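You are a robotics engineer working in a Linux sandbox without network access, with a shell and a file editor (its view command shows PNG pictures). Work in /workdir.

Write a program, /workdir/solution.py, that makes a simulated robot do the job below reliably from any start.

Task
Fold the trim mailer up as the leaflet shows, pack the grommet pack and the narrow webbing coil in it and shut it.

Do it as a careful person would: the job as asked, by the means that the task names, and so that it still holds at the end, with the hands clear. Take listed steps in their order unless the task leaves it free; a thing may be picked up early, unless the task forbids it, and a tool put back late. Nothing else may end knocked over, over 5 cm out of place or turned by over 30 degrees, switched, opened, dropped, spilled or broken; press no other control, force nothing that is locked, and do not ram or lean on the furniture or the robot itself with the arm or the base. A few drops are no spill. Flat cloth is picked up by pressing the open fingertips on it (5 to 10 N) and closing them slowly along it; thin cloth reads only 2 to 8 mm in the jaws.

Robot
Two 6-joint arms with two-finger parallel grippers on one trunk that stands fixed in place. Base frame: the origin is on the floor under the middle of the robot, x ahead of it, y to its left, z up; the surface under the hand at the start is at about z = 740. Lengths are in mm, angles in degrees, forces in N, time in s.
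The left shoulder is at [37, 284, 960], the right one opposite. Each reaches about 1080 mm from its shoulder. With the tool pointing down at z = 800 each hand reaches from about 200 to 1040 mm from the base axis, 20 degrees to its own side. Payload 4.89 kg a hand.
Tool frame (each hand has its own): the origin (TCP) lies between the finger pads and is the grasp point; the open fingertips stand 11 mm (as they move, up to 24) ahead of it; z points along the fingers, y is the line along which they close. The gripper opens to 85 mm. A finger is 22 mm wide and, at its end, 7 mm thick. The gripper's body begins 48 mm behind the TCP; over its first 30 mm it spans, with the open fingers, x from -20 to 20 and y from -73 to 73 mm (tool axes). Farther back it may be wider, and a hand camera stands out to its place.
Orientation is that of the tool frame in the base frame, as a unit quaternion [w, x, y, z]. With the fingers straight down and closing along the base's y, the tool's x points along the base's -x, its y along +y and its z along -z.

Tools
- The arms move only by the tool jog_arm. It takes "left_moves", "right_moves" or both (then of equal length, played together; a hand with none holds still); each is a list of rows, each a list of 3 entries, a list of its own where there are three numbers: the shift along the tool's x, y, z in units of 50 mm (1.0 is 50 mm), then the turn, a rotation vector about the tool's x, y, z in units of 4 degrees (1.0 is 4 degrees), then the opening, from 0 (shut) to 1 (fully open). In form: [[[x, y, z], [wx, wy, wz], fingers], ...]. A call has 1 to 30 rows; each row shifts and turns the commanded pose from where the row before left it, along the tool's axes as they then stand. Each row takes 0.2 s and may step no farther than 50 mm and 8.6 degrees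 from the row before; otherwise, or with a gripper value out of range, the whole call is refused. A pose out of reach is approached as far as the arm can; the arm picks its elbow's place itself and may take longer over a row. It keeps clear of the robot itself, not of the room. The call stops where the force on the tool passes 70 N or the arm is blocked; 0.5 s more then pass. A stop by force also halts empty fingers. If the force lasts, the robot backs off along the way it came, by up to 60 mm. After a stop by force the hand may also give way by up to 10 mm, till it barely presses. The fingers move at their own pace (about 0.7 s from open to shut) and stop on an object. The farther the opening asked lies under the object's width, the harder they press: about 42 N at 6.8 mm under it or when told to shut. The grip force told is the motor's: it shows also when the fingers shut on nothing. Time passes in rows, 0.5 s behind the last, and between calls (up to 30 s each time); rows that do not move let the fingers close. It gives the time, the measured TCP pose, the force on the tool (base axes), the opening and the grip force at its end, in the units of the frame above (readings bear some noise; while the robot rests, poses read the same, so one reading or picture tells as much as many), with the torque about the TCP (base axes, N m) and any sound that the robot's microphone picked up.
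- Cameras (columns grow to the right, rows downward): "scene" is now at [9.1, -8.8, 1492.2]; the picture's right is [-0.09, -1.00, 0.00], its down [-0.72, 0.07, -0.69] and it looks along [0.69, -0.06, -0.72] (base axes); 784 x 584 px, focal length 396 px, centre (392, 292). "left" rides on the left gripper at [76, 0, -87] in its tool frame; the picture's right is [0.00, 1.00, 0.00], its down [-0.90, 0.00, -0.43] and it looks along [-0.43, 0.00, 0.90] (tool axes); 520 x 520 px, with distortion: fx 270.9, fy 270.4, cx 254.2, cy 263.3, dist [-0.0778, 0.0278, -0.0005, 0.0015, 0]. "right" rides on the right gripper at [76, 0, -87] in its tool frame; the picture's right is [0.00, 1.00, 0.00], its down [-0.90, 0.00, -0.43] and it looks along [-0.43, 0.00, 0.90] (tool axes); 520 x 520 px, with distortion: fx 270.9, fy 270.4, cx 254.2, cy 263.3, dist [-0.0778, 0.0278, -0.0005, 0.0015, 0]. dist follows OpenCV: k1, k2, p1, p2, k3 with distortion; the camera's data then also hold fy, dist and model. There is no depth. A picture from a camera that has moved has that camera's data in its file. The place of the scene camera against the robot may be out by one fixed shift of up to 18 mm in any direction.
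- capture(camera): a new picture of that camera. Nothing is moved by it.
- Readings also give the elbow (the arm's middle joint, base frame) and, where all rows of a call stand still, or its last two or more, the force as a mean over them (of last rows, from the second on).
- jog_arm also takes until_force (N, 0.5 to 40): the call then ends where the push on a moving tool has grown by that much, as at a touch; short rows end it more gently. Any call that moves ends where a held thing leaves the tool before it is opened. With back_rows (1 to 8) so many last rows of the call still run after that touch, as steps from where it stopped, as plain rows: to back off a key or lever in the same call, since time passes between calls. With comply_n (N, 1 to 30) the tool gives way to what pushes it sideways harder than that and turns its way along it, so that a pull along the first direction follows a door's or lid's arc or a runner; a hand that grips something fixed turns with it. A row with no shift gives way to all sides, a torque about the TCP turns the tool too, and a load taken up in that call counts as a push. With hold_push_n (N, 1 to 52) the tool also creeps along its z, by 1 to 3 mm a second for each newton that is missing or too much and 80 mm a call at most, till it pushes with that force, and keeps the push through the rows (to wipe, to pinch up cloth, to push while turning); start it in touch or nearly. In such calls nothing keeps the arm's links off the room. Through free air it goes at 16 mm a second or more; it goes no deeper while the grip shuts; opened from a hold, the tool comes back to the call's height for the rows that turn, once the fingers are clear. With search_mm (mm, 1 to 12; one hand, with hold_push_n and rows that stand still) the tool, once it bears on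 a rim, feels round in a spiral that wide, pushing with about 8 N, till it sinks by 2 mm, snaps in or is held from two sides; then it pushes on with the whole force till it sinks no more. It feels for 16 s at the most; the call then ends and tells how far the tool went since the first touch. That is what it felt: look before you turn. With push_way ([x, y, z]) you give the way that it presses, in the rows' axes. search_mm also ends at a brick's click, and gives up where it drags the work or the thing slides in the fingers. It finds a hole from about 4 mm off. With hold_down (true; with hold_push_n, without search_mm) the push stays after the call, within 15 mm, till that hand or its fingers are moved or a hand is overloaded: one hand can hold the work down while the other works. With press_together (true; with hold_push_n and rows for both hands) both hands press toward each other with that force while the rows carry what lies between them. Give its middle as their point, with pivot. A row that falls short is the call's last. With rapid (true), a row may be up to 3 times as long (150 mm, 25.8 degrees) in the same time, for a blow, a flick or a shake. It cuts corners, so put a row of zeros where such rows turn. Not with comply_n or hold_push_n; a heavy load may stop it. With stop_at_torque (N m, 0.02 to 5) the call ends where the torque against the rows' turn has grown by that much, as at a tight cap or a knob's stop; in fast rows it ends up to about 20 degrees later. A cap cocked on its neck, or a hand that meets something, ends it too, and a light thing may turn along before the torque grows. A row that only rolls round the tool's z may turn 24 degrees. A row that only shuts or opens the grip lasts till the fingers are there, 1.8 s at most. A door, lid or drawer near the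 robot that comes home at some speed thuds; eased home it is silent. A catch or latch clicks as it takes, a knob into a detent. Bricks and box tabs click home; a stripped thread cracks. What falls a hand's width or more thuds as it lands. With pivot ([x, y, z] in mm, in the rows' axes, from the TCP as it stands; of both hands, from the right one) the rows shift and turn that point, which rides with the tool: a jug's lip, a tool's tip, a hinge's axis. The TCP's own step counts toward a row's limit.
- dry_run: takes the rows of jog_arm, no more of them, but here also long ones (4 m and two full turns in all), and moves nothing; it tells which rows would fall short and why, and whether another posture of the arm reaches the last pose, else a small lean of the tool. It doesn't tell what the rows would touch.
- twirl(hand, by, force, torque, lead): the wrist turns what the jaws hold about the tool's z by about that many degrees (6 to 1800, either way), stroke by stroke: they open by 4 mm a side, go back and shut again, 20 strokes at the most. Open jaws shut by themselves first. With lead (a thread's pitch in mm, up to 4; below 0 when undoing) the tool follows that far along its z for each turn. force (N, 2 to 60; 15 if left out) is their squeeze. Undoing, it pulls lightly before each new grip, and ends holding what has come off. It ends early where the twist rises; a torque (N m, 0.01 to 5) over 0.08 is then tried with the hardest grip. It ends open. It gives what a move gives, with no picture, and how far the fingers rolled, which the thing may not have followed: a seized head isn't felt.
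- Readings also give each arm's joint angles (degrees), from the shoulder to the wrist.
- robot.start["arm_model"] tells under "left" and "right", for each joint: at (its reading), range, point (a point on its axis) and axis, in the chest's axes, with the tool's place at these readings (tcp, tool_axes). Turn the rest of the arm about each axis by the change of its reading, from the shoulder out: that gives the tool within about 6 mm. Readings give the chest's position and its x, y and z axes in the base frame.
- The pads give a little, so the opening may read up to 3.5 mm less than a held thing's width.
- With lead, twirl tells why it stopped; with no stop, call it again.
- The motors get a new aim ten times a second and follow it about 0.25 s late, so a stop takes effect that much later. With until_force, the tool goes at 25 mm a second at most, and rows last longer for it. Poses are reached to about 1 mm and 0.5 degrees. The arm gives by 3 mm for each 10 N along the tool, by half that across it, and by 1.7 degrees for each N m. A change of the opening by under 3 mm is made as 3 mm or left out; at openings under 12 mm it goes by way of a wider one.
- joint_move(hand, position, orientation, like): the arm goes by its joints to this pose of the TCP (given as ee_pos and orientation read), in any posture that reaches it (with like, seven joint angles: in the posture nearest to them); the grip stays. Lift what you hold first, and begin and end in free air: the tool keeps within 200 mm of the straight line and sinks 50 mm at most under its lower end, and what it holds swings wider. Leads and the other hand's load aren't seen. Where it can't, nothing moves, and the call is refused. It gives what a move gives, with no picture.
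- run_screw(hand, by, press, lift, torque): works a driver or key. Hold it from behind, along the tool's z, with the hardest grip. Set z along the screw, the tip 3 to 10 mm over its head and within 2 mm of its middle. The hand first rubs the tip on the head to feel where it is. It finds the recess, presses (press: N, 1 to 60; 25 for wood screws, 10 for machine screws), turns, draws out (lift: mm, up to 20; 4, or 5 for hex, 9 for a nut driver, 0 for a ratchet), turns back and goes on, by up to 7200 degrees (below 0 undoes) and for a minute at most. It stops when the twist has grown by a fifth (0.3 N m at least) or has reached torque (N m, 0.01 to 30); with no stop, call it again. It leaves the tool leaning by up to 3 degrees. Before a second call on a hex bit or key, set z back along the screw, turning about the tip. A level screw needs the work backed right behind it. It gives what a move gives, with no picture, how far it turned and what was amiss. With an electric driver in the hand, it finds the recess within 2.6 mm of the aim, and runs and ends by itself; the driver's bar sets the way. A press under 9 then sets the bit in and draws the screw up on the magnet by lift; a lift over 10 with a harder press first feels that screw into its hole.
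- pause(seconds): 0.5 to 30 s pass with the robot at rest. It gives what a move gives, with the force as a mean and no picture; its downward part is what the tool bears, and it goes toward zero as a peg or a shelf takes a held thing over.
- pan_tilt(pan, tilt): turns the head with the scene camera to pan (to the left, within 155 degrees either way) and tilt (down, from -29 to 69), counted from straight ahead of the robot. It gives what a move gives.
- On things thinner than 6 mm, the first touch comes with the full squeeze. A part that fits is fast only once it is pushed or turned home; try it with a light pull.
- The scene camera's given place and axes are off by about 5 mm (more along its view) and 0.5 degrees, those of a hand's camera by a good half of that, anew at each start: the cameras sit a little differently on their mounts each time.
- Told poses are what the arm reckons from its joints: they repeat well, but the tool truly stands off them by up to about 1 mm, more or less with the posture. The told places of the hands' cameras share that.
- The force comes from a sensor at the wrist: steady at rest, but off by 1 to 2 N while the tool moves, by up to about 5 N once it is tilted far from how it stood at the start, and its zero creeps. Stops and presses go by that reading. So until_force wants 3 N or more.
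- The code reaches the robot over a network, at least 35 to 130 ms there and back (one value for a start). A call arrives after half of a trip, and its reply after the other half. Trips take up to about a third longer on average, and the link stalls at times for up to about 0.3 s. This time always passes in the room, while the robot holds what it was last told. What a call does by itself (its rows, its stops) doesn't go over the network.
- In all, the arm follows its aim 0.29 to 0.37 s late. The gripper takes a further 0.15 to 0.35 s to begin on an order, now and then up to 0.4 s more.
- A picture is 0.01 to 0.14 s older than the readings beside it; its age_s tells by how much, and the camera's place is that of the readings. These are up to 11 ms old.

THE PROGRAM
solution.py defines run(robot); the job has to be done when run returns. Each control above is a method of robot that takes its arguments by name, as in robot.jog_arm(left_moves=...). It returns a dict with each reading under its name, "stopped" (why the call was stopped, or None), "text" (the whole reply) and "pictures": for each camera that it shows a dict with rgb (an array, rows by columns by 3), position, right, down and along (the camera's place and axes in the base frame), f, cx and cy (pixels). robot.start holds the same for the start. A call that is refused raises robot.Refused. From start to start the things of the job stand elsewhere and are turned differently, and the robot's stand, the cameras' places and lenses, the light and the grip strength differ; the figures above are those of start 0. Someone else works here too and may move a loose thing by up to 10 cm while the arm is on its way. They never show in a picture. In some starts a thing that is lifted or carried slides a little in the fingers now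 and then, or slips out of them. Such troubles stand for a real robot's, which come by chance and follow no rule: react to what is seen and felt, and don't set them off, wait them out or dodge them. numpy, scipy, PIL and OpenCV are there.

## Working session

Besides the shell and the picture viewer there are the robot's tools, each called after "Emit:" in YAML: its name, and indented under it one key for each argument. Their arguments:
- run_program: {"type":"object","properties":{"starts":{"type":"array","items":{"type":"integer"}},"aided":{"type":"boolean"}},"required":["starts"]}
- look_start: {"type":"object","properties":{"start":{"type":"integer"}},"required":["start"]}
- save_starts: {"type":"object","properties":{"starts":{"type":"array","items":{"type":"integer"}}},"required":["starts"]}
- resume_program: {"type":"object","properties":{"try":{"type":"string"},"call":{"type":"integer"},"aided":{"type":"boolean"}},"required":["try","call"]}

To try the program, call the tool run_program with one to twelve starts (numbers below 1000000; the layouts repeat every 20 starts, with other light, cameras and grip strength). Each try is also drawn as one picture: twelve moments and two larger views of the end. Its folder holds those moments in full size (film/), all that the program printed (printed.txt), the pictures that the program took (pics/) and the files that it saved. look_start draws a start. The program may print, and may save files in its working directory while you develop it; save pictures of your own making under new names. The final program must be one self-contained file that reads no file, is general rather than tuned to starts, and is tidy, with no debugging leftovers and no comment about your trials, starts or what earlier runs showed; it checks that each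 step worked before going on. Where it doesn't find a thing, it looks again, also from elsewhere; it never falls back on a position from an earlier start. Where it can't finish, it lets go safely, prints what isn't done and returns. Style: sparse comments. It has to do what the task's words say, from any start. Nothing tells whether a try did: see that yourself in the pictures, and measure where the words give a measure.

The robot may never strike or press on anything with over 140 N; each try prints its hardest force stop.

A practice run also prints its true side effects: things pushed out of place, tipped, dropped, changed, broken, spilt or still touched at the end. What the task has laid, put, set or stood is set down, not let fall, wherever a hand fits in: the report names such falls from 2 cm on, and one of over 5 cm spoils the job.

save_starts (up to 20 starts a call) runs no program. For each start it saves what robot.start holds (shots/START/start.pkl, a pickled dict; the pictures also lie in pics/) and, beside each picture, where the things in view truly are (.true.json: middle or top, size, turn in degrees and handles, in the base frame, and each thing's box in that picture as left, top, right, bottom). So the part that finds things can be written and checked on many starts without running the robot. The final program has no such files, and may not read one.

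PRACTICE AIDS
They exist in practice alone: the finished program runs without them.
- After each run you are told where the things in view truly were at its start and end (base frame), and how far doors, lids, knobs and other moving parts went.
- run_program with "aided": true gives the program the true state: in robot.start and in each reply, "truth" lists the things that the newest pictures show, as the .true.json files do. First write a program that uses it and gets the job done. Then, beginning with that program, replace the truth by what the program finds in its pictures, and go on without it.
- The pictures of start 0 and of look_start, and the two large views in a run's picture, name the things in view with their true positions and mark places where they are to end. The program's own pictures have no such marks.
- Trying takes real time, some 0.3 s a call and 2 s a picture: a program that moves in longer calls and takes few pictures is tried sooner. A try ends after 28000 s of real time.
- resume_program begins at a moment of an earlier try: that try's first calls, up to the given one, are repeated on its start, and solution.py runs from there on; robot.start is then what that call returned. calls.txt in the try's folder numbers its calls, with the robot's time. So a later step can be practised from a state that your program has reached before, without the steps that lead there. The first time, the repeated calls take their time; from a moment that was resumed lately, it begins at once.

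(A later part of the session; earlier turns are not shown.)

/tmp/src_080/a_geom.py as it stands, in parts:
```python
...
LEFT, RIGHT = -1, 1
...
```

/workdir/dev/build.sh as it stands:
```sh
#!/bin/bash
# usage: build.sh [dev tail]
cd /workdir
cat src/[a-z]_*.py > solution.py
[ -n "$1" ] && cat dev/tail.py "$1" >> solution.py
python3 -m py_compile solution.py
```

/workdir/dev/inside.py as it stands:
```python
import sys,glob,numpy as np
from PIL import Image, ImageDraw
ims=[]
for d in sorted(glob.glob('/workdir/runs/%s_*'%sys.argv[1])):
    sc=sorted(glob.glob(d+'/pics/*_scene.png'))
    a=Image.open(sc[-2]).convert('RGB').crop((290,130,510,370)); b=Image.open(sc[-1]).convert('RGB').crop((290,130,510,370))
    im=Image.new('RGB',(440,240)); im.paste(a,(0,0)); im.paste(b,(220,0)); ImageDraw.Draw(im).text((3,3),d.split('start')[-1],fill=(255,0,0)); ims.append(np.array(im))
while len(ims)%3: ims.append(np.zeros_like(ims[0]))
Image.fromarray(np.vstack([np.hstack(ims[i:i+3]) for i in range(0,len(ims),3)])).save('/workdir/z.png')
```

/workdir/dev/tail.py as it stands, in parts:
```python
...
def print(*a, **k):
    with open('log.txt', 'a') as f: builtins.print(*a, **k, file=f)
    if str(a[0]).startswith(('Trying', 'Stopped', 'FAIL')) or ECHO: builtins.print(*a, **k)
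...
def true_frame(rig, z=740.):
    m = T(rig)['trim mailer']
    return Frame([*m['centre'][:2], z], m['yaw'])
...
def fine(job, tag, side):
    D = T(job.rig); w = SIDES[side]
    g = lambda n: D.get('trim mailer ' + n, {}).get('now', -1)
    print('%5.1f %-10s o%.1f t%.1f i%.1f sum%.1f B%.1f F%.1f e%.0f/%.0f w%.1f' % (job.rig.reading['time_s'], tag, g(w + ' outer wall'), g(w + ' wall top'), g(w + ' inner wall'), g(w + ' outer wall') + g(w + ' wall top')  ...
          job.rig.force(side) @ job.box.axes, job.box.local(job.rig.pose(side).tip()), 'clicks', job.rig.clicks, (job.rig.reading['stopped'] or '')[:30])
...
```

Emit:
run_program:
  starts: [3010,3011,3012,3013,3014,3015,3016,3017,3018,3019]

```text
start 3010: the program ran to its end; ended at 583 s after 340 calls; force stops 1, the hardest at 70 N; side effects: none; picture: runs/080_start3010/film.png
truly, at the start (base frame, mm): trim mailer middle [726.0, 7.0, 741.0], turned -100.0 degrees; grommet pack middle [918.0, -275.0, 748.0], turned -109.0 degrees; trim mailer inside top [730.0, 6.0, 743.0], turned -100.0 degrees; narrow webbing coil middle [861.0, 225.0, 748.0], turned -125.0 degrees; trim mailer left front ear middle [662.0, 134.0, 741.0], turned to -0.0 degrees (shut 90.0, open 0.0); trim mailer left inner wall middle [757.0, 191.0, 741.0], turned to 0.0 degrees (shut 90.0, open 0.0); trim mailer left wall top middle [752.0, 159.0, 741.0], turned to 0.0 degrees (shut 90.0, open 0.0); trim mailer left outer wall middle [746.0, 128.0, 741.0], turned to -0.0 degrees (shut 90.0, open 0.0); trim mailer right front ear middle [624.0, -92.0, 741.0], turned to -0.0 degrees (shut 90.0, open 0.0); trim mailer right inner wall middle [695.0, -177.0, 741.0], turned to 0.0 degrees (shut 90.0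, open 0.0); trim mailer front wall middle [642.0, 21.0, 741.0], turned to 0.0 degrees (shut 90.0, open 0.0); trim mailer right wall top middle [700.0, -146.0, 741.0], turned to 0.0 degrees (shut 90.0, open 0.0); trim mailer right outer wall middle [705.0, -114.0, 741.0], turned to -0.0 degrees (shut 90.0, open 0.0); trim mailer left back ear middle [828.0, 106.0, 741.0], turned to 0.0 degrees (shut 90.0, open 0.0); trim mailer right back ear middle [790.0, -120.0, 741.0], turned to 0.0 degrees (shut 90.0, open 0.0); trim mailer back wall middle [810.0, -8.0, 741.0], turned to -0.0 degrees (shut 90.0, open 0.0)
truly, at the end (base frame, mm): trim mailer left wall top middle [654.0, 94.0, 799.0], turned to 91.6 degrees (shut 90.0, open 0.0); trim mailer right wall top middle [662.0, -87.0, 799.0], turned to 91.6 degrees (shut 90.0, open 0.0); trim mailer left outer wall middle [654.0, 97.0, 771.0], turned to 89.5 degrees (shut 90.0, open 0.0); trim mailer right outer wall middle [662.0, -90.0, 771.0], turned to 89.5 degrees (shut 90.0, open 0.0); trim mailer left lid wing middle [654.0, 86.0, 776.0], turned to 88.9 degrees (shut 90.0, open 0.0); trim mailer right lid wing middle [661.0, -79.0, 776.0], turned to 88.9 degrees (shut 90.0, open 0.0); trim mailer left inner wall middle [654.0, 90.0, 771.0], turned to 87.7 degrees (shut 90.0, open 0.0); trim mailer right inner wall middle [661.0, -83.0, 771.0], turned to 87.7 degrees (shut 90.0, open 0.0); trim mailer lid middle [658.0, 3.0, 798.0], turned to 90.6 degrees (shut 90.0, open 0.0); trim mailer tuck flap middle [604.0, 1.0, 770.0], turned to 89.0 degrees (shut 90.0, open 0.0); trim mailer front wall middle [601.0, 1.0, 770.0], turned to 89.2 degrees (shut 90.0, open 0.0); trim mailer back wall middle [714.0, 6.0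, 771.0], turned to 91.2 degrees (shut 90.0, open 0.0)
truly, parts that move: trim mailer left front ear turns from 90 (shut) to 0 (open) degrees: -0 at the start, -9.1 to 159.7 on the way, 89.5 at the end; trim mailer left inner wall turns from 90 (shut) to 0 (open) degrees: 0 at the start, 0 to 114.1 on the way, 87.7 at the end; trim mailer left wall top turns from 90 (shut) to 0 (open) degrees: 0 at the start, 0 to 93.9 on the way, 91.6 at the end; trim mailer left outer wall turns from 90 (shut) to 0 (open) degrees: -0 at the start, -0 to 90.8 on the way, 89.5 at the end; trim mailer right front ear turns from 90 (shut) to 0 (open) degrees: -0 at the start, -9.1 to 158.4 on the way, 89.5 at the end; trim mailer right inner wall turns from 90 (shut) to 0 (open) degrees: 0 at the start, -0.1 to 110.2 on the way, 87.7 at the end; trim mailer front wall turns from 90 (shut) to 0 (open) degrees: 0 at the start, -2.9 to 139.2 on the way, 89.2 at the end; trim mailer right wall top turns from 90 (shut) to 0 (open) degrees: 0 at the start, 0 to 99.3 on the way, 91.6 at the end
Trying to roll the left wall: stopped in row 1 (right hand): the force on the tool passed its limit at 70 N (the readings are from after the stop); the commanded pose is now the measured one.
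The grommet pack slipped out of the fingers.

start 3011: the program ran to its end; ended at 525 s after 300 calls; force stops 0; side effects: none; picture: runs/080_start3011/film.png
truly, at the start (base frame, mm): trim mailer middle [736.0, 57.0, 741.0], turned -89.0 degrees; grommet pack middle [856.0, -204.0, 748.0], turned -73.0 degrees; trim mailer inside top [740.0, 57.0, 743.0], turned -89.0 degrees; narrow webbing coil middle [979.0, 310.0, 748.0], turned 103.0 degrees; trim mailer left front ear middle [650.0, 171.0, 741.0], turned to -0.0 degrees (shut 90.0, open 0.0); trim mailer left inner wall middle [733.0, 244.0, 741.0], turned to 0.0 degrees (shut 90.0, open 0.0); trim mailer left wall top middle [734.0, 212.0, 741.0], turned to 0.0 degrees (shut 90.0, open 0.0); trim mailer left outer wall middle [734.0, 180.0, 741.0], turned to -0.0 degrees (shut 90.0, open 0.0); trim mailer right front ear middle [653.0, -59.0, 741.0], turned to -0.0 degrees (shut 90.0, open 0.0); trim mailer right inner wall middle [738.0, -130.0, 741.0], turned to 0.0 degrees (shut 90.0, open 0.0); trim mailer right wall top middle [738.0, -98.0, 741.0], turned to 0.0 degrees (shut 90.0, open 0.0); trim mailer right outer wall middle [738.0, -65.0, 741.0], turned to -0.0 degrees (shut 90.0, open 0.0); trim mailer front wall middle [651.0, 56.0, 741.0], turned to 0.0 degrees (shut 90.0, open 0.0); trim mailer left back ear middle [818.0, 173.0, 741.0], turned to 0.0 degrees (shut 90.0, open 0.0)
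truly, at the end (base frame, mm): trim mailer middle [660.0, 1.0, 741.0], turned -88.0 degrees; trim mailer right wall top middle [663.0, -89.0, 799.0], turned to 92.2 degrees (shut 90.0, open 0.0); trim mailer left wall top middle [656.0, 92.0, 799.0], turned to 91.4 degrees (shut 90.0, open 0.0); trim mailer right outer wall middle [663.0, -92.0, 771.0], turned to 89.5 degrees (shut 90.0, open 0.0); trim mailer left outer wall middle [656.0, 95.0, 771.0], turned to 89.5 degrees (shut 90.0, open 0.0); trim mailer right lid wing middle [662.0, -81.0, 778.0], turned to 88.9 degrees (shut 90.0, open 0.0); trim mailer right inner wall middle [663.0, -85.0, 771.0], turned to 87.1 degrees (shut 90.0, open 0.0); trim mailer left lid wing middle [655.0, 84.0, 778.0], turned to 88.9 degrees (shut 90.0, open 0.0); trim mailer left inner wall middle [656.0, 88.0, 771.0], turned to 87.9 degrees (shut 90.0, open 0.0); trim mailer lid middle [660.0, 1.0, 799.0], turned to 89.1 degrees (shut 90.0, open 0.0); trim mailer tuck flap middle [606.0, -1.0, 773.0], turned to 90.5 degrees (shut 90.0, open 0.0); trim mailer front wall middle [603.0, -1.0, 770.0], turned to 89.1 degrees (shut 90.0, open 0.0); trim mailer back wall middle [715.0, 4.0, 771.0], turned to 91.2 degrees (shut 90.0, open 0.0)
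truly, parts that move: trim mailer left front ear turns from 90 (shut) to 0 (open) degrees: -0 at the start, -11.5 to 158.2 on the way, 89.5 at the end; trim mailer left inner wall turns from 90 (shut) to 0 (open) degrees: 0 at the start, 0 to 109.8 on the way, 87.9 at the end; trim mailer left wall top turns from 90 (shut) to 0 (open) degrees: 0 at the start, 0 to 93.6 on the way, 91.4 at the end; trim mailer left outer wall turns from 90 (shut) to 0 (open) degrees: -0 at the start, -0 to 90.6 on the way, 89.5 at the end; trim mailer right front ear turns from 90 (shut) to 0 (open) degrees: -0 at the start, -11.5 to 158.1 on the way, 89.5 at the end; trim mailer right inner wall turns from 90 (shut) to 0 (open) degrees: 0 at the start, 0 to 109.5 on the way, 87.1 at the end; trim mailer right wall top turns from 90 (shut) to 0 (open) degrees: 0 at the start, 0 to 99.4 on the way, 92.2 at the end; trim mailer right outer wall turns from 90 (shut) to 0 (open) degrees: -0 at the start, -0 to 90.5 on the way, 89.5 at the end

start 3012: the program ran to its end; ended at 519 s after 286 calls; force stops 0; side effects: none; picture: runs/080_start3012/film.png
truly, at the start (base frame, mm): trim mailer middle [722.0, -8.0, 741.0], turned -57.0 degrees; grommet pack middle [784.0, -384.0, 748.0], turned 83.0 degrees; trim mailer inside top [725.0, -6.0, 743.0], turned -57.0 degrees; narrow webbing coil middle [818.0, 298.0, 748.0], turned -154.0 degrees; trim mailer right front ear middle [715.0, -150.0, 741.0], turned to -0.0 degrees (shut 90.0, open 0.0); trim mailer left inner wall middle [619.0, 148.0, 741.0], turned to 0.0 degrees (shut 90.0, open 0.0); trim mailer left wall top middle [637.0, 121.0, 741.0], turned to 0.0 degrees (shut 90.0, open 0.0); trim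 mailer left outer wall middle [655.0, 94.0, 741.0], turned to -0.0 degrees (shut 90.0, open 0.0); trim mailer left back ear middle [729.0, 134.0, 741.0], turned to 0.0 degrees (shut 90.0, open 0.0); trim mailer front wall middle [651.0, -55.0, 741.0], turned to 0.0 degrees (shut 90.0, open 0.0); trim mailer right wall top middle [807.0, -137.0, 741.0], turned to 0.0 degrees (shut 90.0, open 0.0); trim mailer right inner wall middle [825.0, -163.0, 741.0], turned to 0.0 degrees (shut 90.0, open 0.0); trim mailer right outer wall middle [790.0, -110.0, 741.0], turned to -0.0 degrees (shut 90.0, open 0.0); trim mailer left front ear middle [589.0, 42.0, 741.0], turned to -0.0 degrees (shut 90.0, open 0.0); trim mailer left lid wing middle [807.0, 172.0, 741.0], turned to 0.0 degrees (shut 90.0, open 0.0); trim mailer back wall middle [794.0, 40.0, 741.0], turned to -0.0 degrees (shut 90.0, open 0.0)
truly, at the end (base frame, mm): trim mailer left wall top middle [655.0, 93.0, 799.0], turned to 92.0 degrees (shut 90.0, open 0.0); trim mailer right wall top middle [652.0, -88.0, 799.0], turned to 91.6 degrees (shut 90.0, open 0.0); trim mailer left outer wall middle [655.0, 96.0, 771.0], turned to 89.5 degrees (shut 90.0, open 0.0); trim mailer right outer wall middle [651.0, -91.0, 771.0], turned to 89.5 degrees (shut 90.0, open 0.0); trim mailer left lid wing middle [655.0, 85.0, 777.0], turned to 89.1 degrees (shut 90.0, open 0.0); trim mailer left inner wall middle [655.0, 89.0, 771.0], turned to 87.3 degrees (shut 90.0, open 0.0); trim mailer right lid wing middle [652.0, -80.0, 777.0], turned to 88.9 degrees (shut 90.0, open 0.0); trim mailer right inner wall middle [652.0, -84.0, 771.0], turned to 87.7 degrees (shut 90.0, open 0.0); trim mailer lid middle [654.0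, 2.0, 798.0], turned to 90.5 degrees (shut 90.0, open 0.0); trim mailer tuck flap middle [600.0, 4.0, 771.0], turned to 89.1 degrees (shut 90.0, open 0.0); trim mailer front wall middle [597.0, 4.0, 770.0], turned to 89.1 degrees (shut 90.0, open 0.0); trim mailer back wall middle [709.0, 1.0, 771.0], turned to 91.2 degrees (shut 90.0, open 0.0)
truly, parts that move: trim mailer right front ear turns from 90 (shut) to 0 (open) degrees: -0 at the start, -11.8 to 156 on the way, 89.5 at the end; trim mailer left inner wall turns from 90 (shut) to 0 (open) degrees: 0 at the start, 0 to 109.3 on the way, 87.3 at the end; trim mailer left wall top turns from 90 (shut) to 0 (open) degrees: 0 at the start, 0 to 93.5 on the way, 92 at the end; trim mailer left outer wall turns from 90 (shut) to 0 (open) degrees: -0 at the start, -0 to 90.7 on the way, 89.5 at the end; trim mailer left back ear turns from 90 (shut) to 0 (open) degrees: 0 at the start, -0.9 to 160.2 on the way, 89.5 at the end; trim mailer front wall turns from 90 (shut) to 0 (open) degrees: 0 at the start, -2.9 to 140.5 on the way, 89.1 at the end; trim mailer right wall top turns from 90 (shut) to 0 (open) degrees: 0 at the start, 0 to 98.4 on the way, 91.6 at the end; trim mailer right inner wall turns from 90 (shut) to 0 (open) degrees: 0 at the start, 0 to 110.3 on the way, 87.7 at the end

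start 3013: the program ran to its end; ended at 557 s after 310 calls; force stops 0; side effects: none; picture: runs/080_start3013/film.png
truly, at the start (base frame, mm): trim mailer middle [699.0, -1.0, 741.0], turned -63.0 degrees; grommet pack middle [839.0, -225.0, 748.0], turned 83.0 degrees; trim mailer inside top [702.0, 1.0, 743.0], turned -63.0 degrees; narrow webbing coil middle [708.0, 278.0, 748.0], turned -68.0 degrees; trim mailer left inner wall middle [614.0, 165.0, 741.0], turned to 0.0 degrees (shut 90.0, open 0.0); trim mailer left wall top middle [629.0, 137.0, 741.0], turned to 0.0 degrees (shut 90.0, open 0.0); trim mailer right front ear middle [676.0, -141.0, 741.0], turned to -0.0 degrees (shut 90.0, open 0.0); trim mailer left outer wall middle [643.0, 108.0, 741.0], turned to -0.0 degrees (shut 90.0, open 0.0); trim mailer right inner wall middle [783.0, -167.0, 741.0], turned to 0.0 degrees (shut 90.0, open 0.0); trim mailer right wall top middle [769.0, -139.0, 741.0], turned to 0.0 degrees (shut 90.0, open 0.0); trim mailer left front ear middle [572.0, 63.0, 741.0], turned to -0.0 degrees (shut 90.0, open 0.0); trim mailer left back ear middle [722.0, 140.0, 741.0], turned to 0.0 degrees (shut 90.0, open 0.0); trim mailer right outer wall middle [754.0, -110.0, 741.0], turned to -0.0 degrees (shut 90.0, open 0.0); trim mailer front wall middle [623.0, -40.0, 741.0], turned to 0.0 degrees (shut 90.0, open 0.0); trim mailer left lid wing middle [804.0, 168.0, 741.0], turned to 0.0 degrees (shut 90.0, open 0.0); trim mailer right back ear middle [826.0, -65.0, 741.0], turned to 0.0 degrees (shut 90.0, open 0.0)
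truly, at the end (base frame, mm): trim mailer middle [652.0, 1.0, 741.0], turned -88.0 degrees; trim mailer right wall top middle [654.0, -89.0, 799.0], turned to 91.4 degrees (shut 90.0, open 0.0); trim mailer left wall top middle [649.0, 92.0, 800.0], turned to 89.4 degrees (shut 90.0, open 0.0); trim mailer right outer wall middle [654.0, -92.0, 771.0], turned to 89.5 degrees (shut 90.0, open 0.0); trim mailer left outer wall middle [649.0, 95.0, 771.0], turned to 89.5 degrees (shut 90.0, open 0.0); trim mailer right lid wing middle [654.0, -81.0, 777.0], turned to 89.0 degrees (shut 90.0, open 0.0); trim mailer right inner wall middle [654.0, -85.0, 771.0], turned to 87.9 degrees (shut 90.0, open 0.0); trim mailer left lid wing middle [649.0, 84.0, 777.0], turned to 88.9 degrees (shut 90.0, open 0.0); trim mailer left inner wall middle [649.0, 88.0, 771.0], turned to 89.9 degrees (shut 90.0, open 0.0); trim mailer lid middle [652.0, 1.0, 799.0], turned to 89.8 degrees (shut 90.0, open 0.0); trim mailer tuck flap middle [598.0, 0.0, 772.0], turned to 89.8 degrees (shut 90.0, open 0.0); trim mailer front wall middle [595.0, 0.0, 770.0], turned to 89.2 degrees (shut 90.0, open 0.0); trim mailer back wall middle [708.0, 3.0, 771.0], turned to 91.2 degrees (shut 90.0, open 0.0)
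truly, parts that move: trim mailer left inner wall turns from 90 (shut) to 0 (open) degrees: 0 at the start, 0 to 110.1 on the way, 89.9 at the end; trim mailer left wall top turns from 90 (shut) to 0 (open) degrees: 0 at the start, 0 to 91.2 on the way, 89.4 at the end; trim mailer right front ear turns from 90 (shut) to 0 (open) degrees: -0 at the start, -12 to 157 on the way, 89.5 at the end; trim mailer left outer wall turns from 90 (shut) to 0 (open) degrees: -0 at the start, -0 to 90.4 on the way, 89.5 at the end; trim mailer right inner wall turns from 90 (shut) to 0 (open) degrees: 0 at the start, 0 to 109.7 on the way, 87.9 at the end; trim mailer right wall top turns from 90 (shut) to 0 (open) degrees: 0 at the start, 0 to 99.4 on the way, 91.4 at the end; trim mailer left front ear turns from 90 (shut) to 0 (open) degrees: -0 at the start, -12 to 157.6 on the way, 89.5 at the end; trim mailer left back ear turns from 90 (shut) to 0 (open) degrees: 0 at the start, -0.8 to 156 on the way, 89.5 at the end

start 3014: the program ran to its end; ended at 595 s after 328 calls; force stops 0; side effects: none; picture: runs/080_start3014/film.png
truly, at the start (base frame, mm): trim mailer middle [727.0, -114.0, 741.0], turned -76.0 degrees; grommet pack middle [850.0, -407.0, 748.0], turned 66.0 degrees; trim mailer inside top [731.0, -113.0, 743.0], turned -76.0 degrees; narrow webbing coil middle [818.0, 207.0, 748.0], turned 129.0 degrees; trim mailer left inner wall middle [682.0, 67.0, 741.0], turned to 0.0 degrees (shut 90.0, open 0.0); trim mailer left wall top middle [690.0, 36.0, 741.0], turned to 0.0 degrees (shut 90.0, open 0.0); trim mailer left outer wall middle [698.0, 5.0, 741.0], turned to -0.0 degrees (shut 90.0, open 0.0); trim mailer left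 front ear middle [618.0, -23.0, 741.0], turned to -0.0 degrees (shut 90.0, open 0.0); trim mailer left back ear middle [781.0, 18.0, 741.0], turned to 0.0 degrees (shut 90.0, open 0.0); trim mailer right front ear middle [673.0, -246.0, 741.0], turned to -0.0 degrees (shut 90.0, open 0.0); trim mailer front wall middle [645.0, -134.0, 741.0], turned to 0.0 degrees (shut 90.0, open 0.0); trim mailer left lid wing middle [868.0, 27.0, 741.0], turned to 0.0 degrees (shut 90.0, open 0.0); trim mailer right wall top middle [765.0, -264.0, 741.0], turned to 0.0 degrees (shut 90.0, open 0.0); trim mailer right inner wall middle [772.0, -295.0, 741.0], turned to 0.0 degrees (shut 90.0, open 0.0); trim mailer right outer wall middle [757.0, -233.0, 741.0], turned to -0.0 degrees (shut 90.0, open 0.0); trim mailer back wall middle [811.0, -93.0, 741.0], turned to -0.0 degrees (shut 90.0, open 0.0)
truly, at the end (base frame, mm): trim mailer right wall top middle [657.0, -97.0, 799.0], turned to 92.4 degrees (shut 90.0, open 0.0); trim mailer left wall top middle [658.0, 84.0, 799.0], turned to 91.4 degrees (shut 90.0, open 0.0); trim mailer right outer wall middle [657.0, -100.0, 771.0], turned to 89.5 degrees (shut 90.0, open 0.0); trim mailer left outer wall middle [658.0, 87.0, 771.0], turned to 89.5 degrees (shut 90.0, open 0.0); trim mailer right lid wing middle [658.0, -89.0, 776.0], turned to 88.9 degrees (shut 90.0, open 0.0); trim mailer right inner wall middle [657.0, -93.0, 771.0], turned to 86.9 degrees (shut 90.0, open 0.0); trim mailer left lid wing middle [658.0, 76.0, 776.0], turned to 88.9 degrees (shut 90.0, open 0.0); trim mailer left inner wall middle [658.0, 80.0, 771.0], turned to 87.9 degrees (shut 90.0, open 0.0); trim mailer lid middle [658.0, -7.0, 798.0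], turned to 91.0 degrees (shut 90.0, open 0.0); trim mailer front wall middle [601.0, -6.0, 770.0], turned to 89.4 degrees (shut 90.0, open 0.0); trim mailer tuck flap middle [604.0, -6.0, 770.0], turned to 88.5 degrees (shut 90.0, open 0.0); trim mailer back wall middle [713.0, -7.0, 771.0], turned to 91.0 degrees (shut 90.0, open 0.0)
truly, parts that move: trim mailer left inner wall turns from 90 (shut) to 0 (open) degrees: 0 at the start, 0 to 109.4 on the way, 87.9 at the end; trim mailer left wall top turns from 90 (shut) to 0 (open) degrees: 0 at the start, -0.2 to 93 on the way, 91.4 at the end; trim mailer left outer wall turns from 90 (shut) to 0 (open) degrees: -0 at the start, -0 to 90.6 on the way, 89.5 at the end; trim mailer left front ear turns from 90 (shut) to 0 (open) degrees: -0 at the start, -10.7 to 158.4 on the way, 89.5 at the end; trim mailer left back ear turns from 90 (shut) to 0 (open) degrees: 0 at the start, -0.8 to 159.5 on the way, 89.5 at the end; trim mailer right front ear turns from 90 (shut) to 0 (open) degrees: -0 at the start, -10.7 to 157.6 on the way, 89.5 at the end; trim mailer front wall turns from 90 (shut) to 0 (open) degrees: 0 at the start, -2.8 to 139.9 on the way, 89.4 at the end; trim mailer left lid wing turns from 90 (shut) to 0 (open) degrees: 0 at the start, 0 to 154.4 on the way, 88.9 at the end
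The webbing coil slipped out of the fingers.
The webbing coil slipped out of the fingers.

start 3015: the program ran to its end; ended at 569 s after 327 calls; force stops 0; side effects: none; picture: runs/080_start3015/film.png
truly, at the start (base frame, mm): trim mailer middle [809.0, -31.0, 741.0], turned 98.0 degrees; grommet pack middle [773.0, -347.0, 748.0], turned -116.0 degrees; trim mailer inside top [805.0, -32.0, 743.0], turned 98.0 degrees; narrow webbing coil middle [906.0, 212.0, 748.0], turned 126.0 degrees; trim mailer left lid wing middle [654.0, -156.0, 741.0], turned to 0.0 degrees (shut 90.0, open 0.0); trim mailer left back ear middle [741.0, -156.0, 741.0], turned to 0.0 degrees (shut 90.0, open 0.0); trim mailer left inner wall middle [834.0, -216.0, 741.0], turned to 0.0 degrees (shut 90.0, open 0.0); trim mailer left wall top middle [830.0, -185.0, 741.0], turned to 0.0 degrees (shut 90.0, open 0.0); trim mailer left outer wall middle [825.0, -153.0, 741.0], turned to -0.0 degrees (shut 90.0, open 0.0); trim mailer right lid wing middle [626.0, 48.0, 741.0], turned to 0.0 degrees (shut 90.0, open 0.0); trim mailer right back ear middle [710.0, 71.0, 741.0], turned to 0.0 degrees (shut 90.0, open 0.0); trim mailer lid middle [641.0, -54.0, 741.0], turned to -0.0 degrees (shut 90.0, open 0.0); trim mailer tuck flap middle [562.0, -65.0, 741.0], turned to -0.0 degrees (shut 90.0, open 0.0); trim mailer back wall middle [724.0, -43.0, 741.0], turned to -0.0 degrees (shut 90.0, open 0.0); trim mailer left front ear middle [908.0, -134.0, 741.0], turned to -0.0 degrees (shut 90.0, open 0.0); trim mailer right inner wall middle [784.0, 154.0, 741.0], turned to 0.0 degrees (shut 90.0, open 0.0)
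truly, at the end (base frame, mm): trim mailer right wall top middle [658.0, -86.0, 799.0], turned to 92.1 degrees (shut 90.0, open 0.0); trim mailer left wall top middle [656.0, 94.0, 800.0], turned to 90.1 degrees (shut 90.0, open 0.0); trim mailer right outer wall middle [658.0, -90.0, 771.0], turned to 89.5 degrees (shut 90.0, open 0.0); trim mailer left outer wall middle [656.0, 97.0, 771.0], turned to 89.5 degrees (shut 90.0, open 0.0); trim mailer right lid wing middle [658.0, -79.0, 777.0], turned to 88.9 degrees (shut 90.0, open 0.0); trim mailer right inner wall middle [658.0, -83.0, 771.0], turned to 87.2 degrees (shut 90.0, open 0.0); trim mailer left lid wing middle [656.0, 86.0, 777.0], turned to 88.9 degrees (shut 90.0, open 0.0); trim mailer left inner wall middle [656.0, 90.0, 771.0], turned to 89.2 degrees (shut 90.0, open 0.0); trim mailer lid middle [657.0, 4.0, 799.0], turned to 89.7 degrees (shut 90.0, open 0.0); trim mailer tuck flap middle [603.0, 3.0, 772.0], turned to 89.9 degrees (shut 90.0, open 0.0); trim mailer front wall middle [600.0, 3.0, 770.0], turned to 89.2 degrees (shut 90.0, open 0.0); trim mailer back wall middle [713.0, 4.0, 771.0], turned to 91.2 degrees (shut 90.0, open 0.0)
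truly, parts that move: trim mailer left lid wing turns from 90 (shut) to 0 (open) degrees: 0 at the start, 0 to 151.5 on the way, 88.9 at the end; trim mailer left back ear turns from 90 (shut) to 0 (open) degrees: 0 at the start, -0.7 to 156 on the way, 89.5 at the end; trim mailer left inner wall turns from 90 (shut) to 0 (open) degrees: 0 at the start, 0 to 111.9 on the way, 89.2 at the end; trim mailer left wall top turns from 90 (shut) to 0 (open) degrees: 0 at the start, 0 to 92.1 on the way, 90.1 at the end; trim mailer left outer wall turns from 90 (shut) to 0 (open) degrees: -0 at the start, -0 to 90.9 on the way, 89.5 at the end; trim mailer right lid wing turns from 90 (shut) to 0 (open) degrees: 0 at the start, 0 to 151.9 on the way, 88.9 at the end; trim mailer right back ear turns from 90 (shut) to 0 (open) degrees: 0 at the start, -12.8 to 155.3 on the way, 89.5 at the end; trim mailer lid turns from 90 (shut) to 0 (open) degrees: -0 at the start, -3 to 89.7 on the way, 89.7 at the end

start 3016: the program ran to its end; ended at 518 s after 298 calls; force stops 0; side effects: none; picture: runs/080_start3016/film.png
truly, at the start (base frame, mm): trim mailer middle [715.0, 60.0, 741.0], turned -92.0 degrees; grommet pack middle [916.0, -247.0, 748.0], turned 18.0 degrees; trim mailer inside top [719.0, 60.0, 743.0], turned -92.0 degrees; narrow webbing coil middle [916.0, 291.0, 748.0], turned 93.0 degrees; trim mailer right inner wall middle [708.0, -127.0, 741.0], turned to 0.0 degrees (shut 90.0, open 0.0); trim mailer right front ear middle [627.0, -52.0, 741.0], turned to -0.0 degrees (shut 90.0, open 0.0); trim mailer right wall top middle [709.0, -95.0, 741.0], turned to 0.0 degrees (shut 90.0, open 0.0); trim mailer right outer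 wall middle [710.0, -62.0, 741.0], turned to -0.0 degrees (shut 90.0, open 0.0); trim mailer left front ear middle [635.0, 178.0, 741.0], turned to -0.0 degrees (shut 90.0, open 0.0); trim mailer left inner wall middle [722.0, 247.0, 741.0], turned to 0.0 degrees (shut 90.0, open 0.0); trim mailer left wall top middle [721.0, 215.0, 741.0], turned to 0.0 degrees (shut 90.0, open 0.0); trim mailer left outer wall middle [720.0, 182.0, 741.0], turned to -0.0 degrees (shut 90.0, open 0.0); trim mailer right back ear middle [795.0, -58.0, 741.0], turned to 0.0 degrees (shut 90.0, open 0.0); trim mailer front wall middle [630.0, 63.0, 741.0], turned to 0.0 degrees (shut 90.0, open 0.0); trim mailer left back ear middle [803.0, 172.0, 741.0], turned to 0.0 degrees (shut 90.0, open 0.0)
truly, at the end (base frame, mm): trim mailer middle [654.0, 3.0, 741.0], turned -87.0 degrees; trim mailer right wall top middle [659.0, -87.0, 799.0], turned to 92.2 degrees (shut 90.0, open 0.0); trim mailer left wall top middle [649.0, 93.0, 800.0], turned to 90.1 degrees (shut 90.0, open 0.0); trim mailer right outer wall middle [659.0, -90.0, 771.0], turned to 89.5 degrees (shut 90.0, open 0.0); trim mailer left outer wall middle [649.0, 97.0, 771.0], turned to 89.5 degrees (shut 90.0, open 0.0); trim mailer right lid wing middle [658.0, -79.0, 778.0], turned to 89.0 degrees (shut 90.0, open 0.0); trim mailer left lid wing middle [649.0, 85.0, 778.0], turned to 88.8 degrees (shut 90.0, open 0.0); trim mailer right inner wall middle [659.0, -83.0, 771.0], turned to 87.1 degrees (shut 90.0, open 0.0); trim mailer left inner wall middle [650.0, 89.0, 771.0], turned to 89.2 degrees (shut 90.0, open 0.0); trim mailer lid middle [654.0, 3.0, 800.0], turned to 88.6 degrees (shut 90.0, open 0.0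); trim mailer tuck flap middle [600.0, 0.0, 774.0], turned to 91.0 degrees (shut 90.0, open 0.0); trim mailer front wall middle [597.0, 0.0, 770.0], turned to 89.2 degrees (shut 90.0, open 0.0); trim mailer back wall middle [710.0, 6.0, 771.0], turned to 91.2 degrees (shut 90.0, open 0.0)
truly, parts that move: trim mailer right inner wall turns from 90 (shut) to 0 (open) degrees: 0 at the start, 0 to 107.5 on the way, 87.1 at the end; trim mailer right front ear turns from 90 (shut) to 0 (open) degrees: -0 at the start, -9.3 to 159.1 on the way, 89.5 at the end; trim mailer right wall top turns from 90 (shut) to 0 (open) degrees: 0 at the start, 0 to 99.4 on the way, 92.2 at the end; trim mailer right outer wall turns from 90 (shut) to 0 (open) degrees: -0 at the start, -0 to 90.5 on the way, 89.5 at the end; trim mailer left front ear turns from 90 (shut) to 0 (open) degrees: -0 at the start, -9.3 to 160.4 on the way, 89.5 at the end; trim mailer left inner wall turns from 90 (shut) to 0 (open) degrees: 0 at the start, 0 to 110.6 on the way, 89.2 at the end; trim mailer left wall top turns from 90 (shut) to 0 (open) degrees: 0 at the start, 0 to 92.2 on the way, 90.1 at the end; trim mailer left outer wall turns from 90 (shut) to 0 (open) degrees: -0 at the start, -0 to 90.7 on the way, 89.5 at the end
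The grommet pack is 84 mm from where it was seen before.

start 3017: the program ran to its end; ended at 552 s after 328 calls; force stops 0; side effects: none; picture: runs/080_start3017/film.png
truly, at the start (base frame, mm): trim mailer middle [768.0, 76.0, 741.0], turned 153.0 degrees; grommet pack middle [940.0, -302.0, 748.0], turned 87.0 degrees; trim mailer inside top [766.0, 72.0, 743.0], turned 153.0 degrees; narrow webbing coil middle [829.0, 324.0, 748.0], turned -113.0 degrees
truly, at the end (base frame, mm): trim mailer middle [660.0, 5.0, 741.0], turned -88.0 degrees; trim mailer left wall top middle [656.0, 95.0, 799.0], turned to 91.3 degrees (shut 90.0, open 0.0); trim mailer right wall top middle [663.0, -85.0, 799.0], turned to 92.6 degrees (shut 90.0, open 0.0); trim mailer left outer wall middle [656.0, 98.0, 771.0], turned to 89.5 degrees (shut 90.0, open 0.0); trim mailer right outer wall middle [663.0, -89.0, 771.0], turned to 89.5 degrees (shut 90.0, open 0.0); trim mailer left lid wing middle [656.0, 87.0, 778.0], turned to 88.9 degrees (shut 90.0, open 0.0); trim mailer right lid wing middle [662.0, -77.0, 778.0], turned to 88.9 degrees (shut 90.0, open 0.0); trim mailer left inner wall middle [656.0, 91.0, 771.0], turned to 87.9 degrees (shut 90.0, open 0.0); trim mailer right inner wall middle [663.0, -81.0, 771.0], turned to 86.7 degrees (shut 90.0, open 0.0); trim mailer lid middle [660.0, 5.0, 799.0], turned to 89.0 degrees (shut 90.0, open 0.0); trim mailer tuck flap middle [606.0, 3.0, 774.0], turned to 90.5 degrees (shut 90.0, open 0.0); trim mailer front wall middle [603.0, 3.0, 770.0], turned to 89.2 degrees (shut 90.0, open 0.0); trim mailer back wall middle [715.0, 7.0, 771.0], turned to 91.2 degrees (shut 90.0, open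 0.0)
truly, parts that move: trim mailer right inner wall turns from 90 (shut) to 0 (open) degrees: 0 at the start, 0 to 105.7 on the way, 86.7 at the end; trim mailer right front ear turns from 90 (shut) to 0 (open) degrees: -0 at the start, -8.5 to 157.1 on the way, 89.5 at the end; trim mailer lid turns from 90 (shut) to 0 (open) degrees: -0 at the start, -3.9 to 89 on the way, 89 at the end; trim mailer left lid wing turns from 90 (shut) to 0 (open) degrees: 0 at the start, 0 to 153.8 on the way, 88.9 at the end; trim mailer back wall turns from 90 (shut) to 0 (open) degrees: -0 at the start, -0.2 to 141.5 on the way, 91.2 at the end; trim mailer front wall turns from 90 (shut) to 0 (open) degrees: 0 at the start, -2.9 to 138.9 on the way, 89.2 at the end; trim mailer left back ear turns from 90 (shut) to 0 (open) degrees: 0 at the start, -0.8 to 159.5 on the way, 89.5 at the end; trim mailer tuck flap turns from 90 (shut) to 0 (open) degrees: -0 at the start, -0.9 to 117.7 on the way, 90.5 at the end

start 3018: the program ran to its end; ended at 638 s after 386 calls; force stops 0; side effects: none; picture: runs/080_start3018/film.png
truly, at the start (base frame, mm): trim mailer middle [781.0, 3.0, 741.0], turned 156.0 degrees; grommet pack middle [931.0, -197.0, 748.0], turned -61.0 degrees; trim mailer inside top [779.0, -1.0, 743.0], turned 156.0 degrees; narrow webbing coil middle [926.0, 150.0, 748.0], turned -36.0 degrees; trim mailer tuck flap middle [681.0, -226.0, 741.0], turned to -0.0 degrees (shut 90.0, open 0.0); trim mailer left lid wing middle [807.0, -194.0, 741.0], turned to 0.0 degrees (shut 90.0, open 0.0); trim mailer lid middle [713.0, -152.0, 741.0], turned to -0.0 degrees (shut 90.0, open 0.0); trim mailer right inner wall middle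 [610.0, 78.0, 741.0], turned to 0.0 degrees (shut 90.0, open 0.0); trim mailer right wall top middle [639.0, 65.0, 741.0], turned to 0.0 degrees (shut 90.0, open 0.0); trim mailer right lid wing middle [618.0, -112.0, 741.0], turned to 0.0 degrees (shut 90.0, open 0.0); trim mailer back wall middle [746.0, -76.0, 741.0], turned to -0.0 degrees (shut 90.0, open 0.0); trim mailer left back ear middle [852.0, -120.0, 741.0], turned to 0.0 degrees (shut 90.0, open 0.0); trim mailer right front ear middle [709.0, 126.0, 741.0], turned to -0.0 degrees (shut 90.0, open 0.0); trim mailer right outer wall middle [668.0, 52.0, 741.0], turned to -0.0 degrees (shut 90.0, open 0.0); trim mailer right back ear middle [642.0, -28.0, 741.0], turned to 0.0 degrees (shut 90.0, open 0.0); trim mailer left outer wall middle [893.0, -46.0, 741.0], turned to -0.0 degrees (shut 90.0, open 0.0)
truly, at the end (base frame, mm): trim mailer right wall top middle [658.0, -86.0, 799.0], turned to 92.0 degrees (shut 90.0, open 0.0); trim mailer left wall top middle [657.0, 94.0, 799.0], turned to 91.8 degrees (shut 90.0, open 0.0); trim mailer right outer wall middle [658.0, -89.0, 771.0], turned to 89.5 degrees (shut 90.0, open 0.0); trim mailer left outer wall middle [657.0, 98.0, 771.0], turned to 89.5 degrees (shut 90.0, open 0.0); trim mailer right lid wing middle [657.0, -78.0, 777.0], turned to 88.9 degrees (shut 90.0, open 0.0); trim mailer left lid wing middle [657.0, 87.0, 777.0], turned to 88.9 degrees (shut 90.0, open 0.0); trim mailer right inner wall middle [657.0, -82.0, 771.0], turned to 87.3 degrees (shut 90.0, open 0.0); trim mailer left inner wall middle [657.0, 91.0, 771.0], turned to 87.5 degrees (shut 90.0, open 0.0); trim mailer lid middle [657.0, 4.0, 798.0], turned to 90.3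 degrees (shut 90.0, open 0.0); trim mailer tuck flap middle [603.0, 4.0, 771.0], turned to 89.3 degrees (shut 90.0, open 0.0); trim mailer front wall middle [600.0, 4.0, 770.0], turned to 89.2 degrees (shut 90.0, open 0.0); trim mailer back wall middle [713.0, 4.0, 771.0], turned to 91.2 degrees (shut 90.0, open 0.0)
truly, parts that move: trim mailer tuck flap turns from 90 (shut) to 0 (open) degrees: -0 at the start, -0.4 to 120 on the way, 89.3 at the end; trim mailer left lid wing turns from 90 (shut) to 0 (open) degrees: 0 at the start, 0 to 154.3 on the way, 88.9 at the end; trim mailer lid turns from 90 (shut) to 0 (open) degrees: -0 at the start, -3.6 to 90.3 on the way, 90.3 at the end; trim mailer right inner wall turns from 90 (shut) to 0 (open) degrees: 0 at the start, 0 to 110.1 on the way, 87.3 at the end; trim mailer right wall top turns from 90 (shut) to 0 (open) degrees: 0 at the start, 0 to 98.8 on the way, 92 at the end; trim mailer right lid wing turns from 90 (shut) to 0 (open) degrees: 0 at the start, 0 to 155.7 on the way, 88.9 at the end; trim mailer back wall turns from 90 (shut) to 0 (open) degrees: -0 at the start, -0.3 to 140.9 on the way, 91.2 at the end; trim mailer left back ear turns from 90 (shut) to 0 (open) degrees: 0 at the start, -0.8 to 160.4 on the way, 89.5 at the end
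The grommet pack slipped out of the fingers.

start 3019: the program ran to its end; ended at 588 s after 331 calls; force stops 0; side effects: none; picture: runs/080_start3019/film.png
truly, at the start (base frame, mm): trim mailer middle [763.0, -52.0, 741.0], turned 34.0 degrees; grommet pack middle [852.0, -241.0, 748.0], turned 45.0 degrees; trim mailer inside top [761.0, -49.0, 743.0], turned 34.0 degrees; narrow webbing coil middle [667.0, 276.0, 748.0], turned 125.0 degrees; trim mailer tuck flap middle [624.0, 155.0, 741.0], turned to -0.0 degrees (shut 90.0, open 0.0); trim mailer right lid wing middle [754.0, 147.0, 741.0], turned to 0.0 degrees (shut 90.0, open 0.0); trim mailer lid middle [669.0, 89.0, 741.0], turned to -0.0 degrees (shut 90.0, open 0.0); trim mailer left front ear middle [715.0, -186.0, 741.0], turned to -0.0 degrees (shut 90.0, open 0.0); trim mailer right back ear middle [812.0, 82.0, 741.0], turned to 0.0 degrees (shut 90.0, open 0.0); trim mailer left inner wall middle [609.0, -156.0, 741.0], turned to 0.0 degrees (shut 90.0, open 0.0); trim mailer left wall top middle [635.0, -138.0, 741.0], turned to 0.0 degrees (shut 90.0, open 0.0); trim mailer back wall middle [716.0, 19.0, 741.0], turned to -0.0 degrees (shut 90.0, open 0.0); trim mailer left lid wing middle [583.0, 32.0, 741.0], turned to 0.0 degrees (shut 90.0, open 0.0); trim mailer left outer wall middle [662.0, -120.0, 741.0], turned to -0.0 degrees (shut 90.0, open 0.0); trim mailer front wall middle [811.0, -123.0, 741.0], turned to 0.0 degrees (shut 90.0, open 0.0); trim mailer left back ear middle [621.0, -46.0, 741.0], turned to 0.0 degrees (shut 90.0, open 0.0)
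truly, at the end (base frame, mm): trim mailer middle [656.0, -1.0, 741.0], turned -89.0 degrees; trim mailer left wall top middle [654.0, 90.0, 799.0], turned to 91.6 degrees (shut 90.0, open 0.0); trim mailer right wall top middle [657.0, -91.0, 799.0], turned to 91.9 degrees (shut 90.0, open 0.0); trim mailer left outer wall middle [654.0, 93.0, 771.0], turned to 89.5 degrees (shut 90.0, open 0.0); trim mailer right outer wall middle [657.0, -94.0, 771.0], turned to 89.5 degrees (shut 90.0, open 0.0); trim mailer left lid wing middle [653.0, 82.0, 778.0], turned to 88.8 degrees (shut 90.0, open 0.0); trim mailer right lid wing middle [656.0, -83.0, 778.0], turned to 88.8 degrees (shut 90.0, open 0.0); trim mailer left inner wall middle [654.0, 86.0, 771.0], turned to 87.7 degrees (shut 90.0, open 0.0); trim mailer right inner wall middle [657.0, -87.0, 771.0], turned to 87.4 degrees (shut 90.0, open 0.0); trim mailer lid middle [656.0, -1.0, 800.0], turned to 88.6 degrees (shut 90.0, open 0.0); trim mailer tuck flap middle [602.0, -2.0, 774.0], turned to 91.0 degrees (shut 90.0, open 0.0); trim mailer front wall middle [599.0, -2.0, 770.0], turned to 89.2 degrees (shut 90.0, open 0.0); trim mailer back wall middle [711.0, 0.0, 771.0], turned to 91.2 degrees (shut 90.0, open 0.0)
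truly, parts that move: trim mailer tuck flap turns from 90 (shut) to 0 (open) degrees: -0 at the start, -0.6 to 117.5 on the way, 91 at the end; trim mailer right lid wing turns from 90 (shut) to 0 (open) degrees: 0 at the start, 0 to 152.2 on the way, 88.8 at the end; trim mailer lid turns from 90 (shut) to 0 (open) degrees: -0 at the start, -3 to 88.6 on the way, 88.6 at the end; trim mailer left front ear turns from 90 (shut) to 0 (open) degrees: -0 at the start, -8.7 to 160.8 on the way, 89.5 at the end; trim mailer right back ear turns from 90 (shut) to 0 (open) degrees: 0 at the start, -12.7 to 154.5 on the way, 89.5 at the end; trim mailer left inner wall turns from 90 (shut) to 0 (open) degrees: 0 at the start, -0.2 to 109.6 on the way, 87.7 at the end; trim mailer left wall top turns from 90 (shut) to 0 (open) degrees: 0 at the start, -3.8 to 93.6 on the way, 91.6 at the end; trim mailer back wall turns from 90 (shut) to 0 (open) degrees: -0 at the start, -0.3 to 141.8 on the way, 91.2 at the end
The webbing coil is 80 mm from where it was seen before.
```

```bash
cd /workdir; python3 dev/inside.py 080; awk '$2>195 && $2<330' runs/080_start3010/calls.txt | tr '\n' ';' | sed 's/ s jog_arm/j/g; s/ s capture/C/g; s/ s pause/P/g' | cut -c1-2500
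```

```text
104 196.4j;105 196.5C;106 196.7C;107 198.8j;108 201.9j;109 205.6P;110 207.3j;111 209.0j;112 209.2C;113 209.3C;114 211.9j;115 213.4j;116 216.1P;117 217.2j;118 220.2j;119 223.7j;120 225.2j;121 227.9P;122 229.0j;123 232.5j;124 232.6C;125 232.8C;126 236.8j;127 240.2j;128 242.5j;129 245.4j;130 248.1j;131 251.5j;132 255.8j;133 257.8j;134 259.3j;135 260.0j;136 262.3j;137 264.2j;138 266.1j;139 268.0j;140 268.2C;141 268.3C;142 268.5C;143 273.2j;144 273.3C;145 274.7j;146 276.6j;147 277.9j;148 278.8j;149 280.1j;150 282.0j;151 284.1j;152 287.4j;153 289.1j;154 290.6j;155 291.5j;156 292.6j;157 293.8j;158 294.9j;159 296.0j;160 297.1j;161 298.2j;162 299.3j;163 300.4j;164 301.4j;165 303.3j;166 304.8j;167 305.7j;168 306.8j;169 307.9j;170 309.0j;171 310.1j;172 311.2j;173 312.4j;174 313.3j;175 315.6j;176 316.8j;177 317.9j;178 319.6j;179 320.9j;180 321.8j;181 322.7j;182 324.3j;183 326.8j;184 328.3j;
```

View /workdir/z.png

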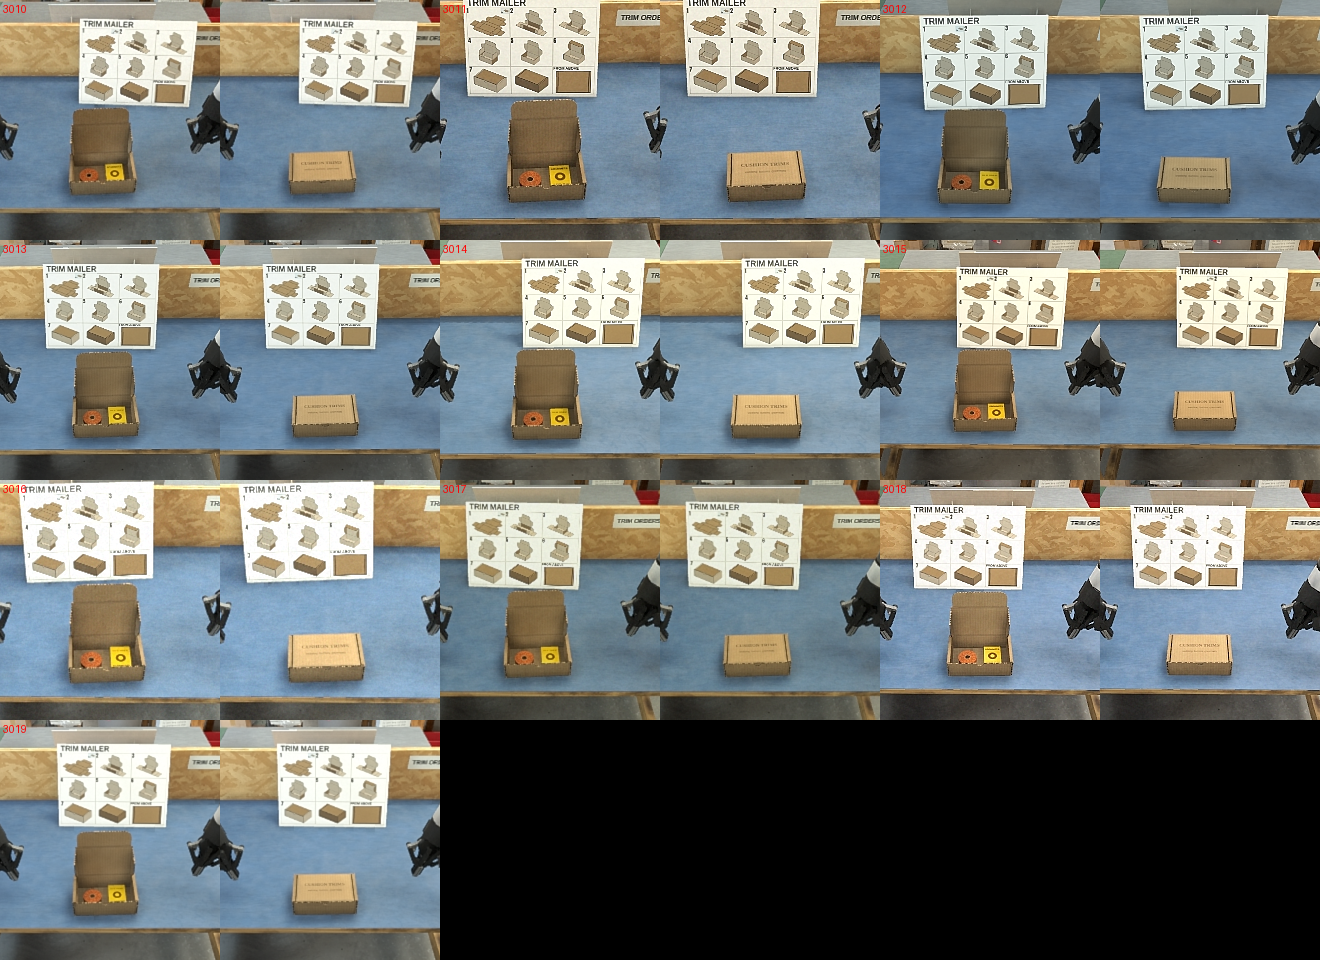

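```bash
cd /workdir && cat > dev/e1.py <<'P'
@guarded
def run(job, rig):
    job.box = true_frame(rig)
    print(rig.reading['text'][:1200])
    fine(job, 'start', LEFT); job.note('x', RIGHT)
P
dev/build.sh dev/e1.py; python3 - <<'P'
from PIL import Image
import glob
print(sorted(glob.glob('/workdir/runs/080_start3010/pics/1[2-4]*png')))
P
```

```text
['/workdir/runs/080_start3010/pics/127_left.png', '/workdir/runs/080_start3010/pics/128_scene.png', '/workdir/runs/080_start3010/pics/135_left.png', '/workdir/runs/080_start3010/pics/136_scene.png', '/workdir/runs/080_start3010/pics/148_left.png', '/workdir/runs/080_start3010/pics/149_scene.png']
```

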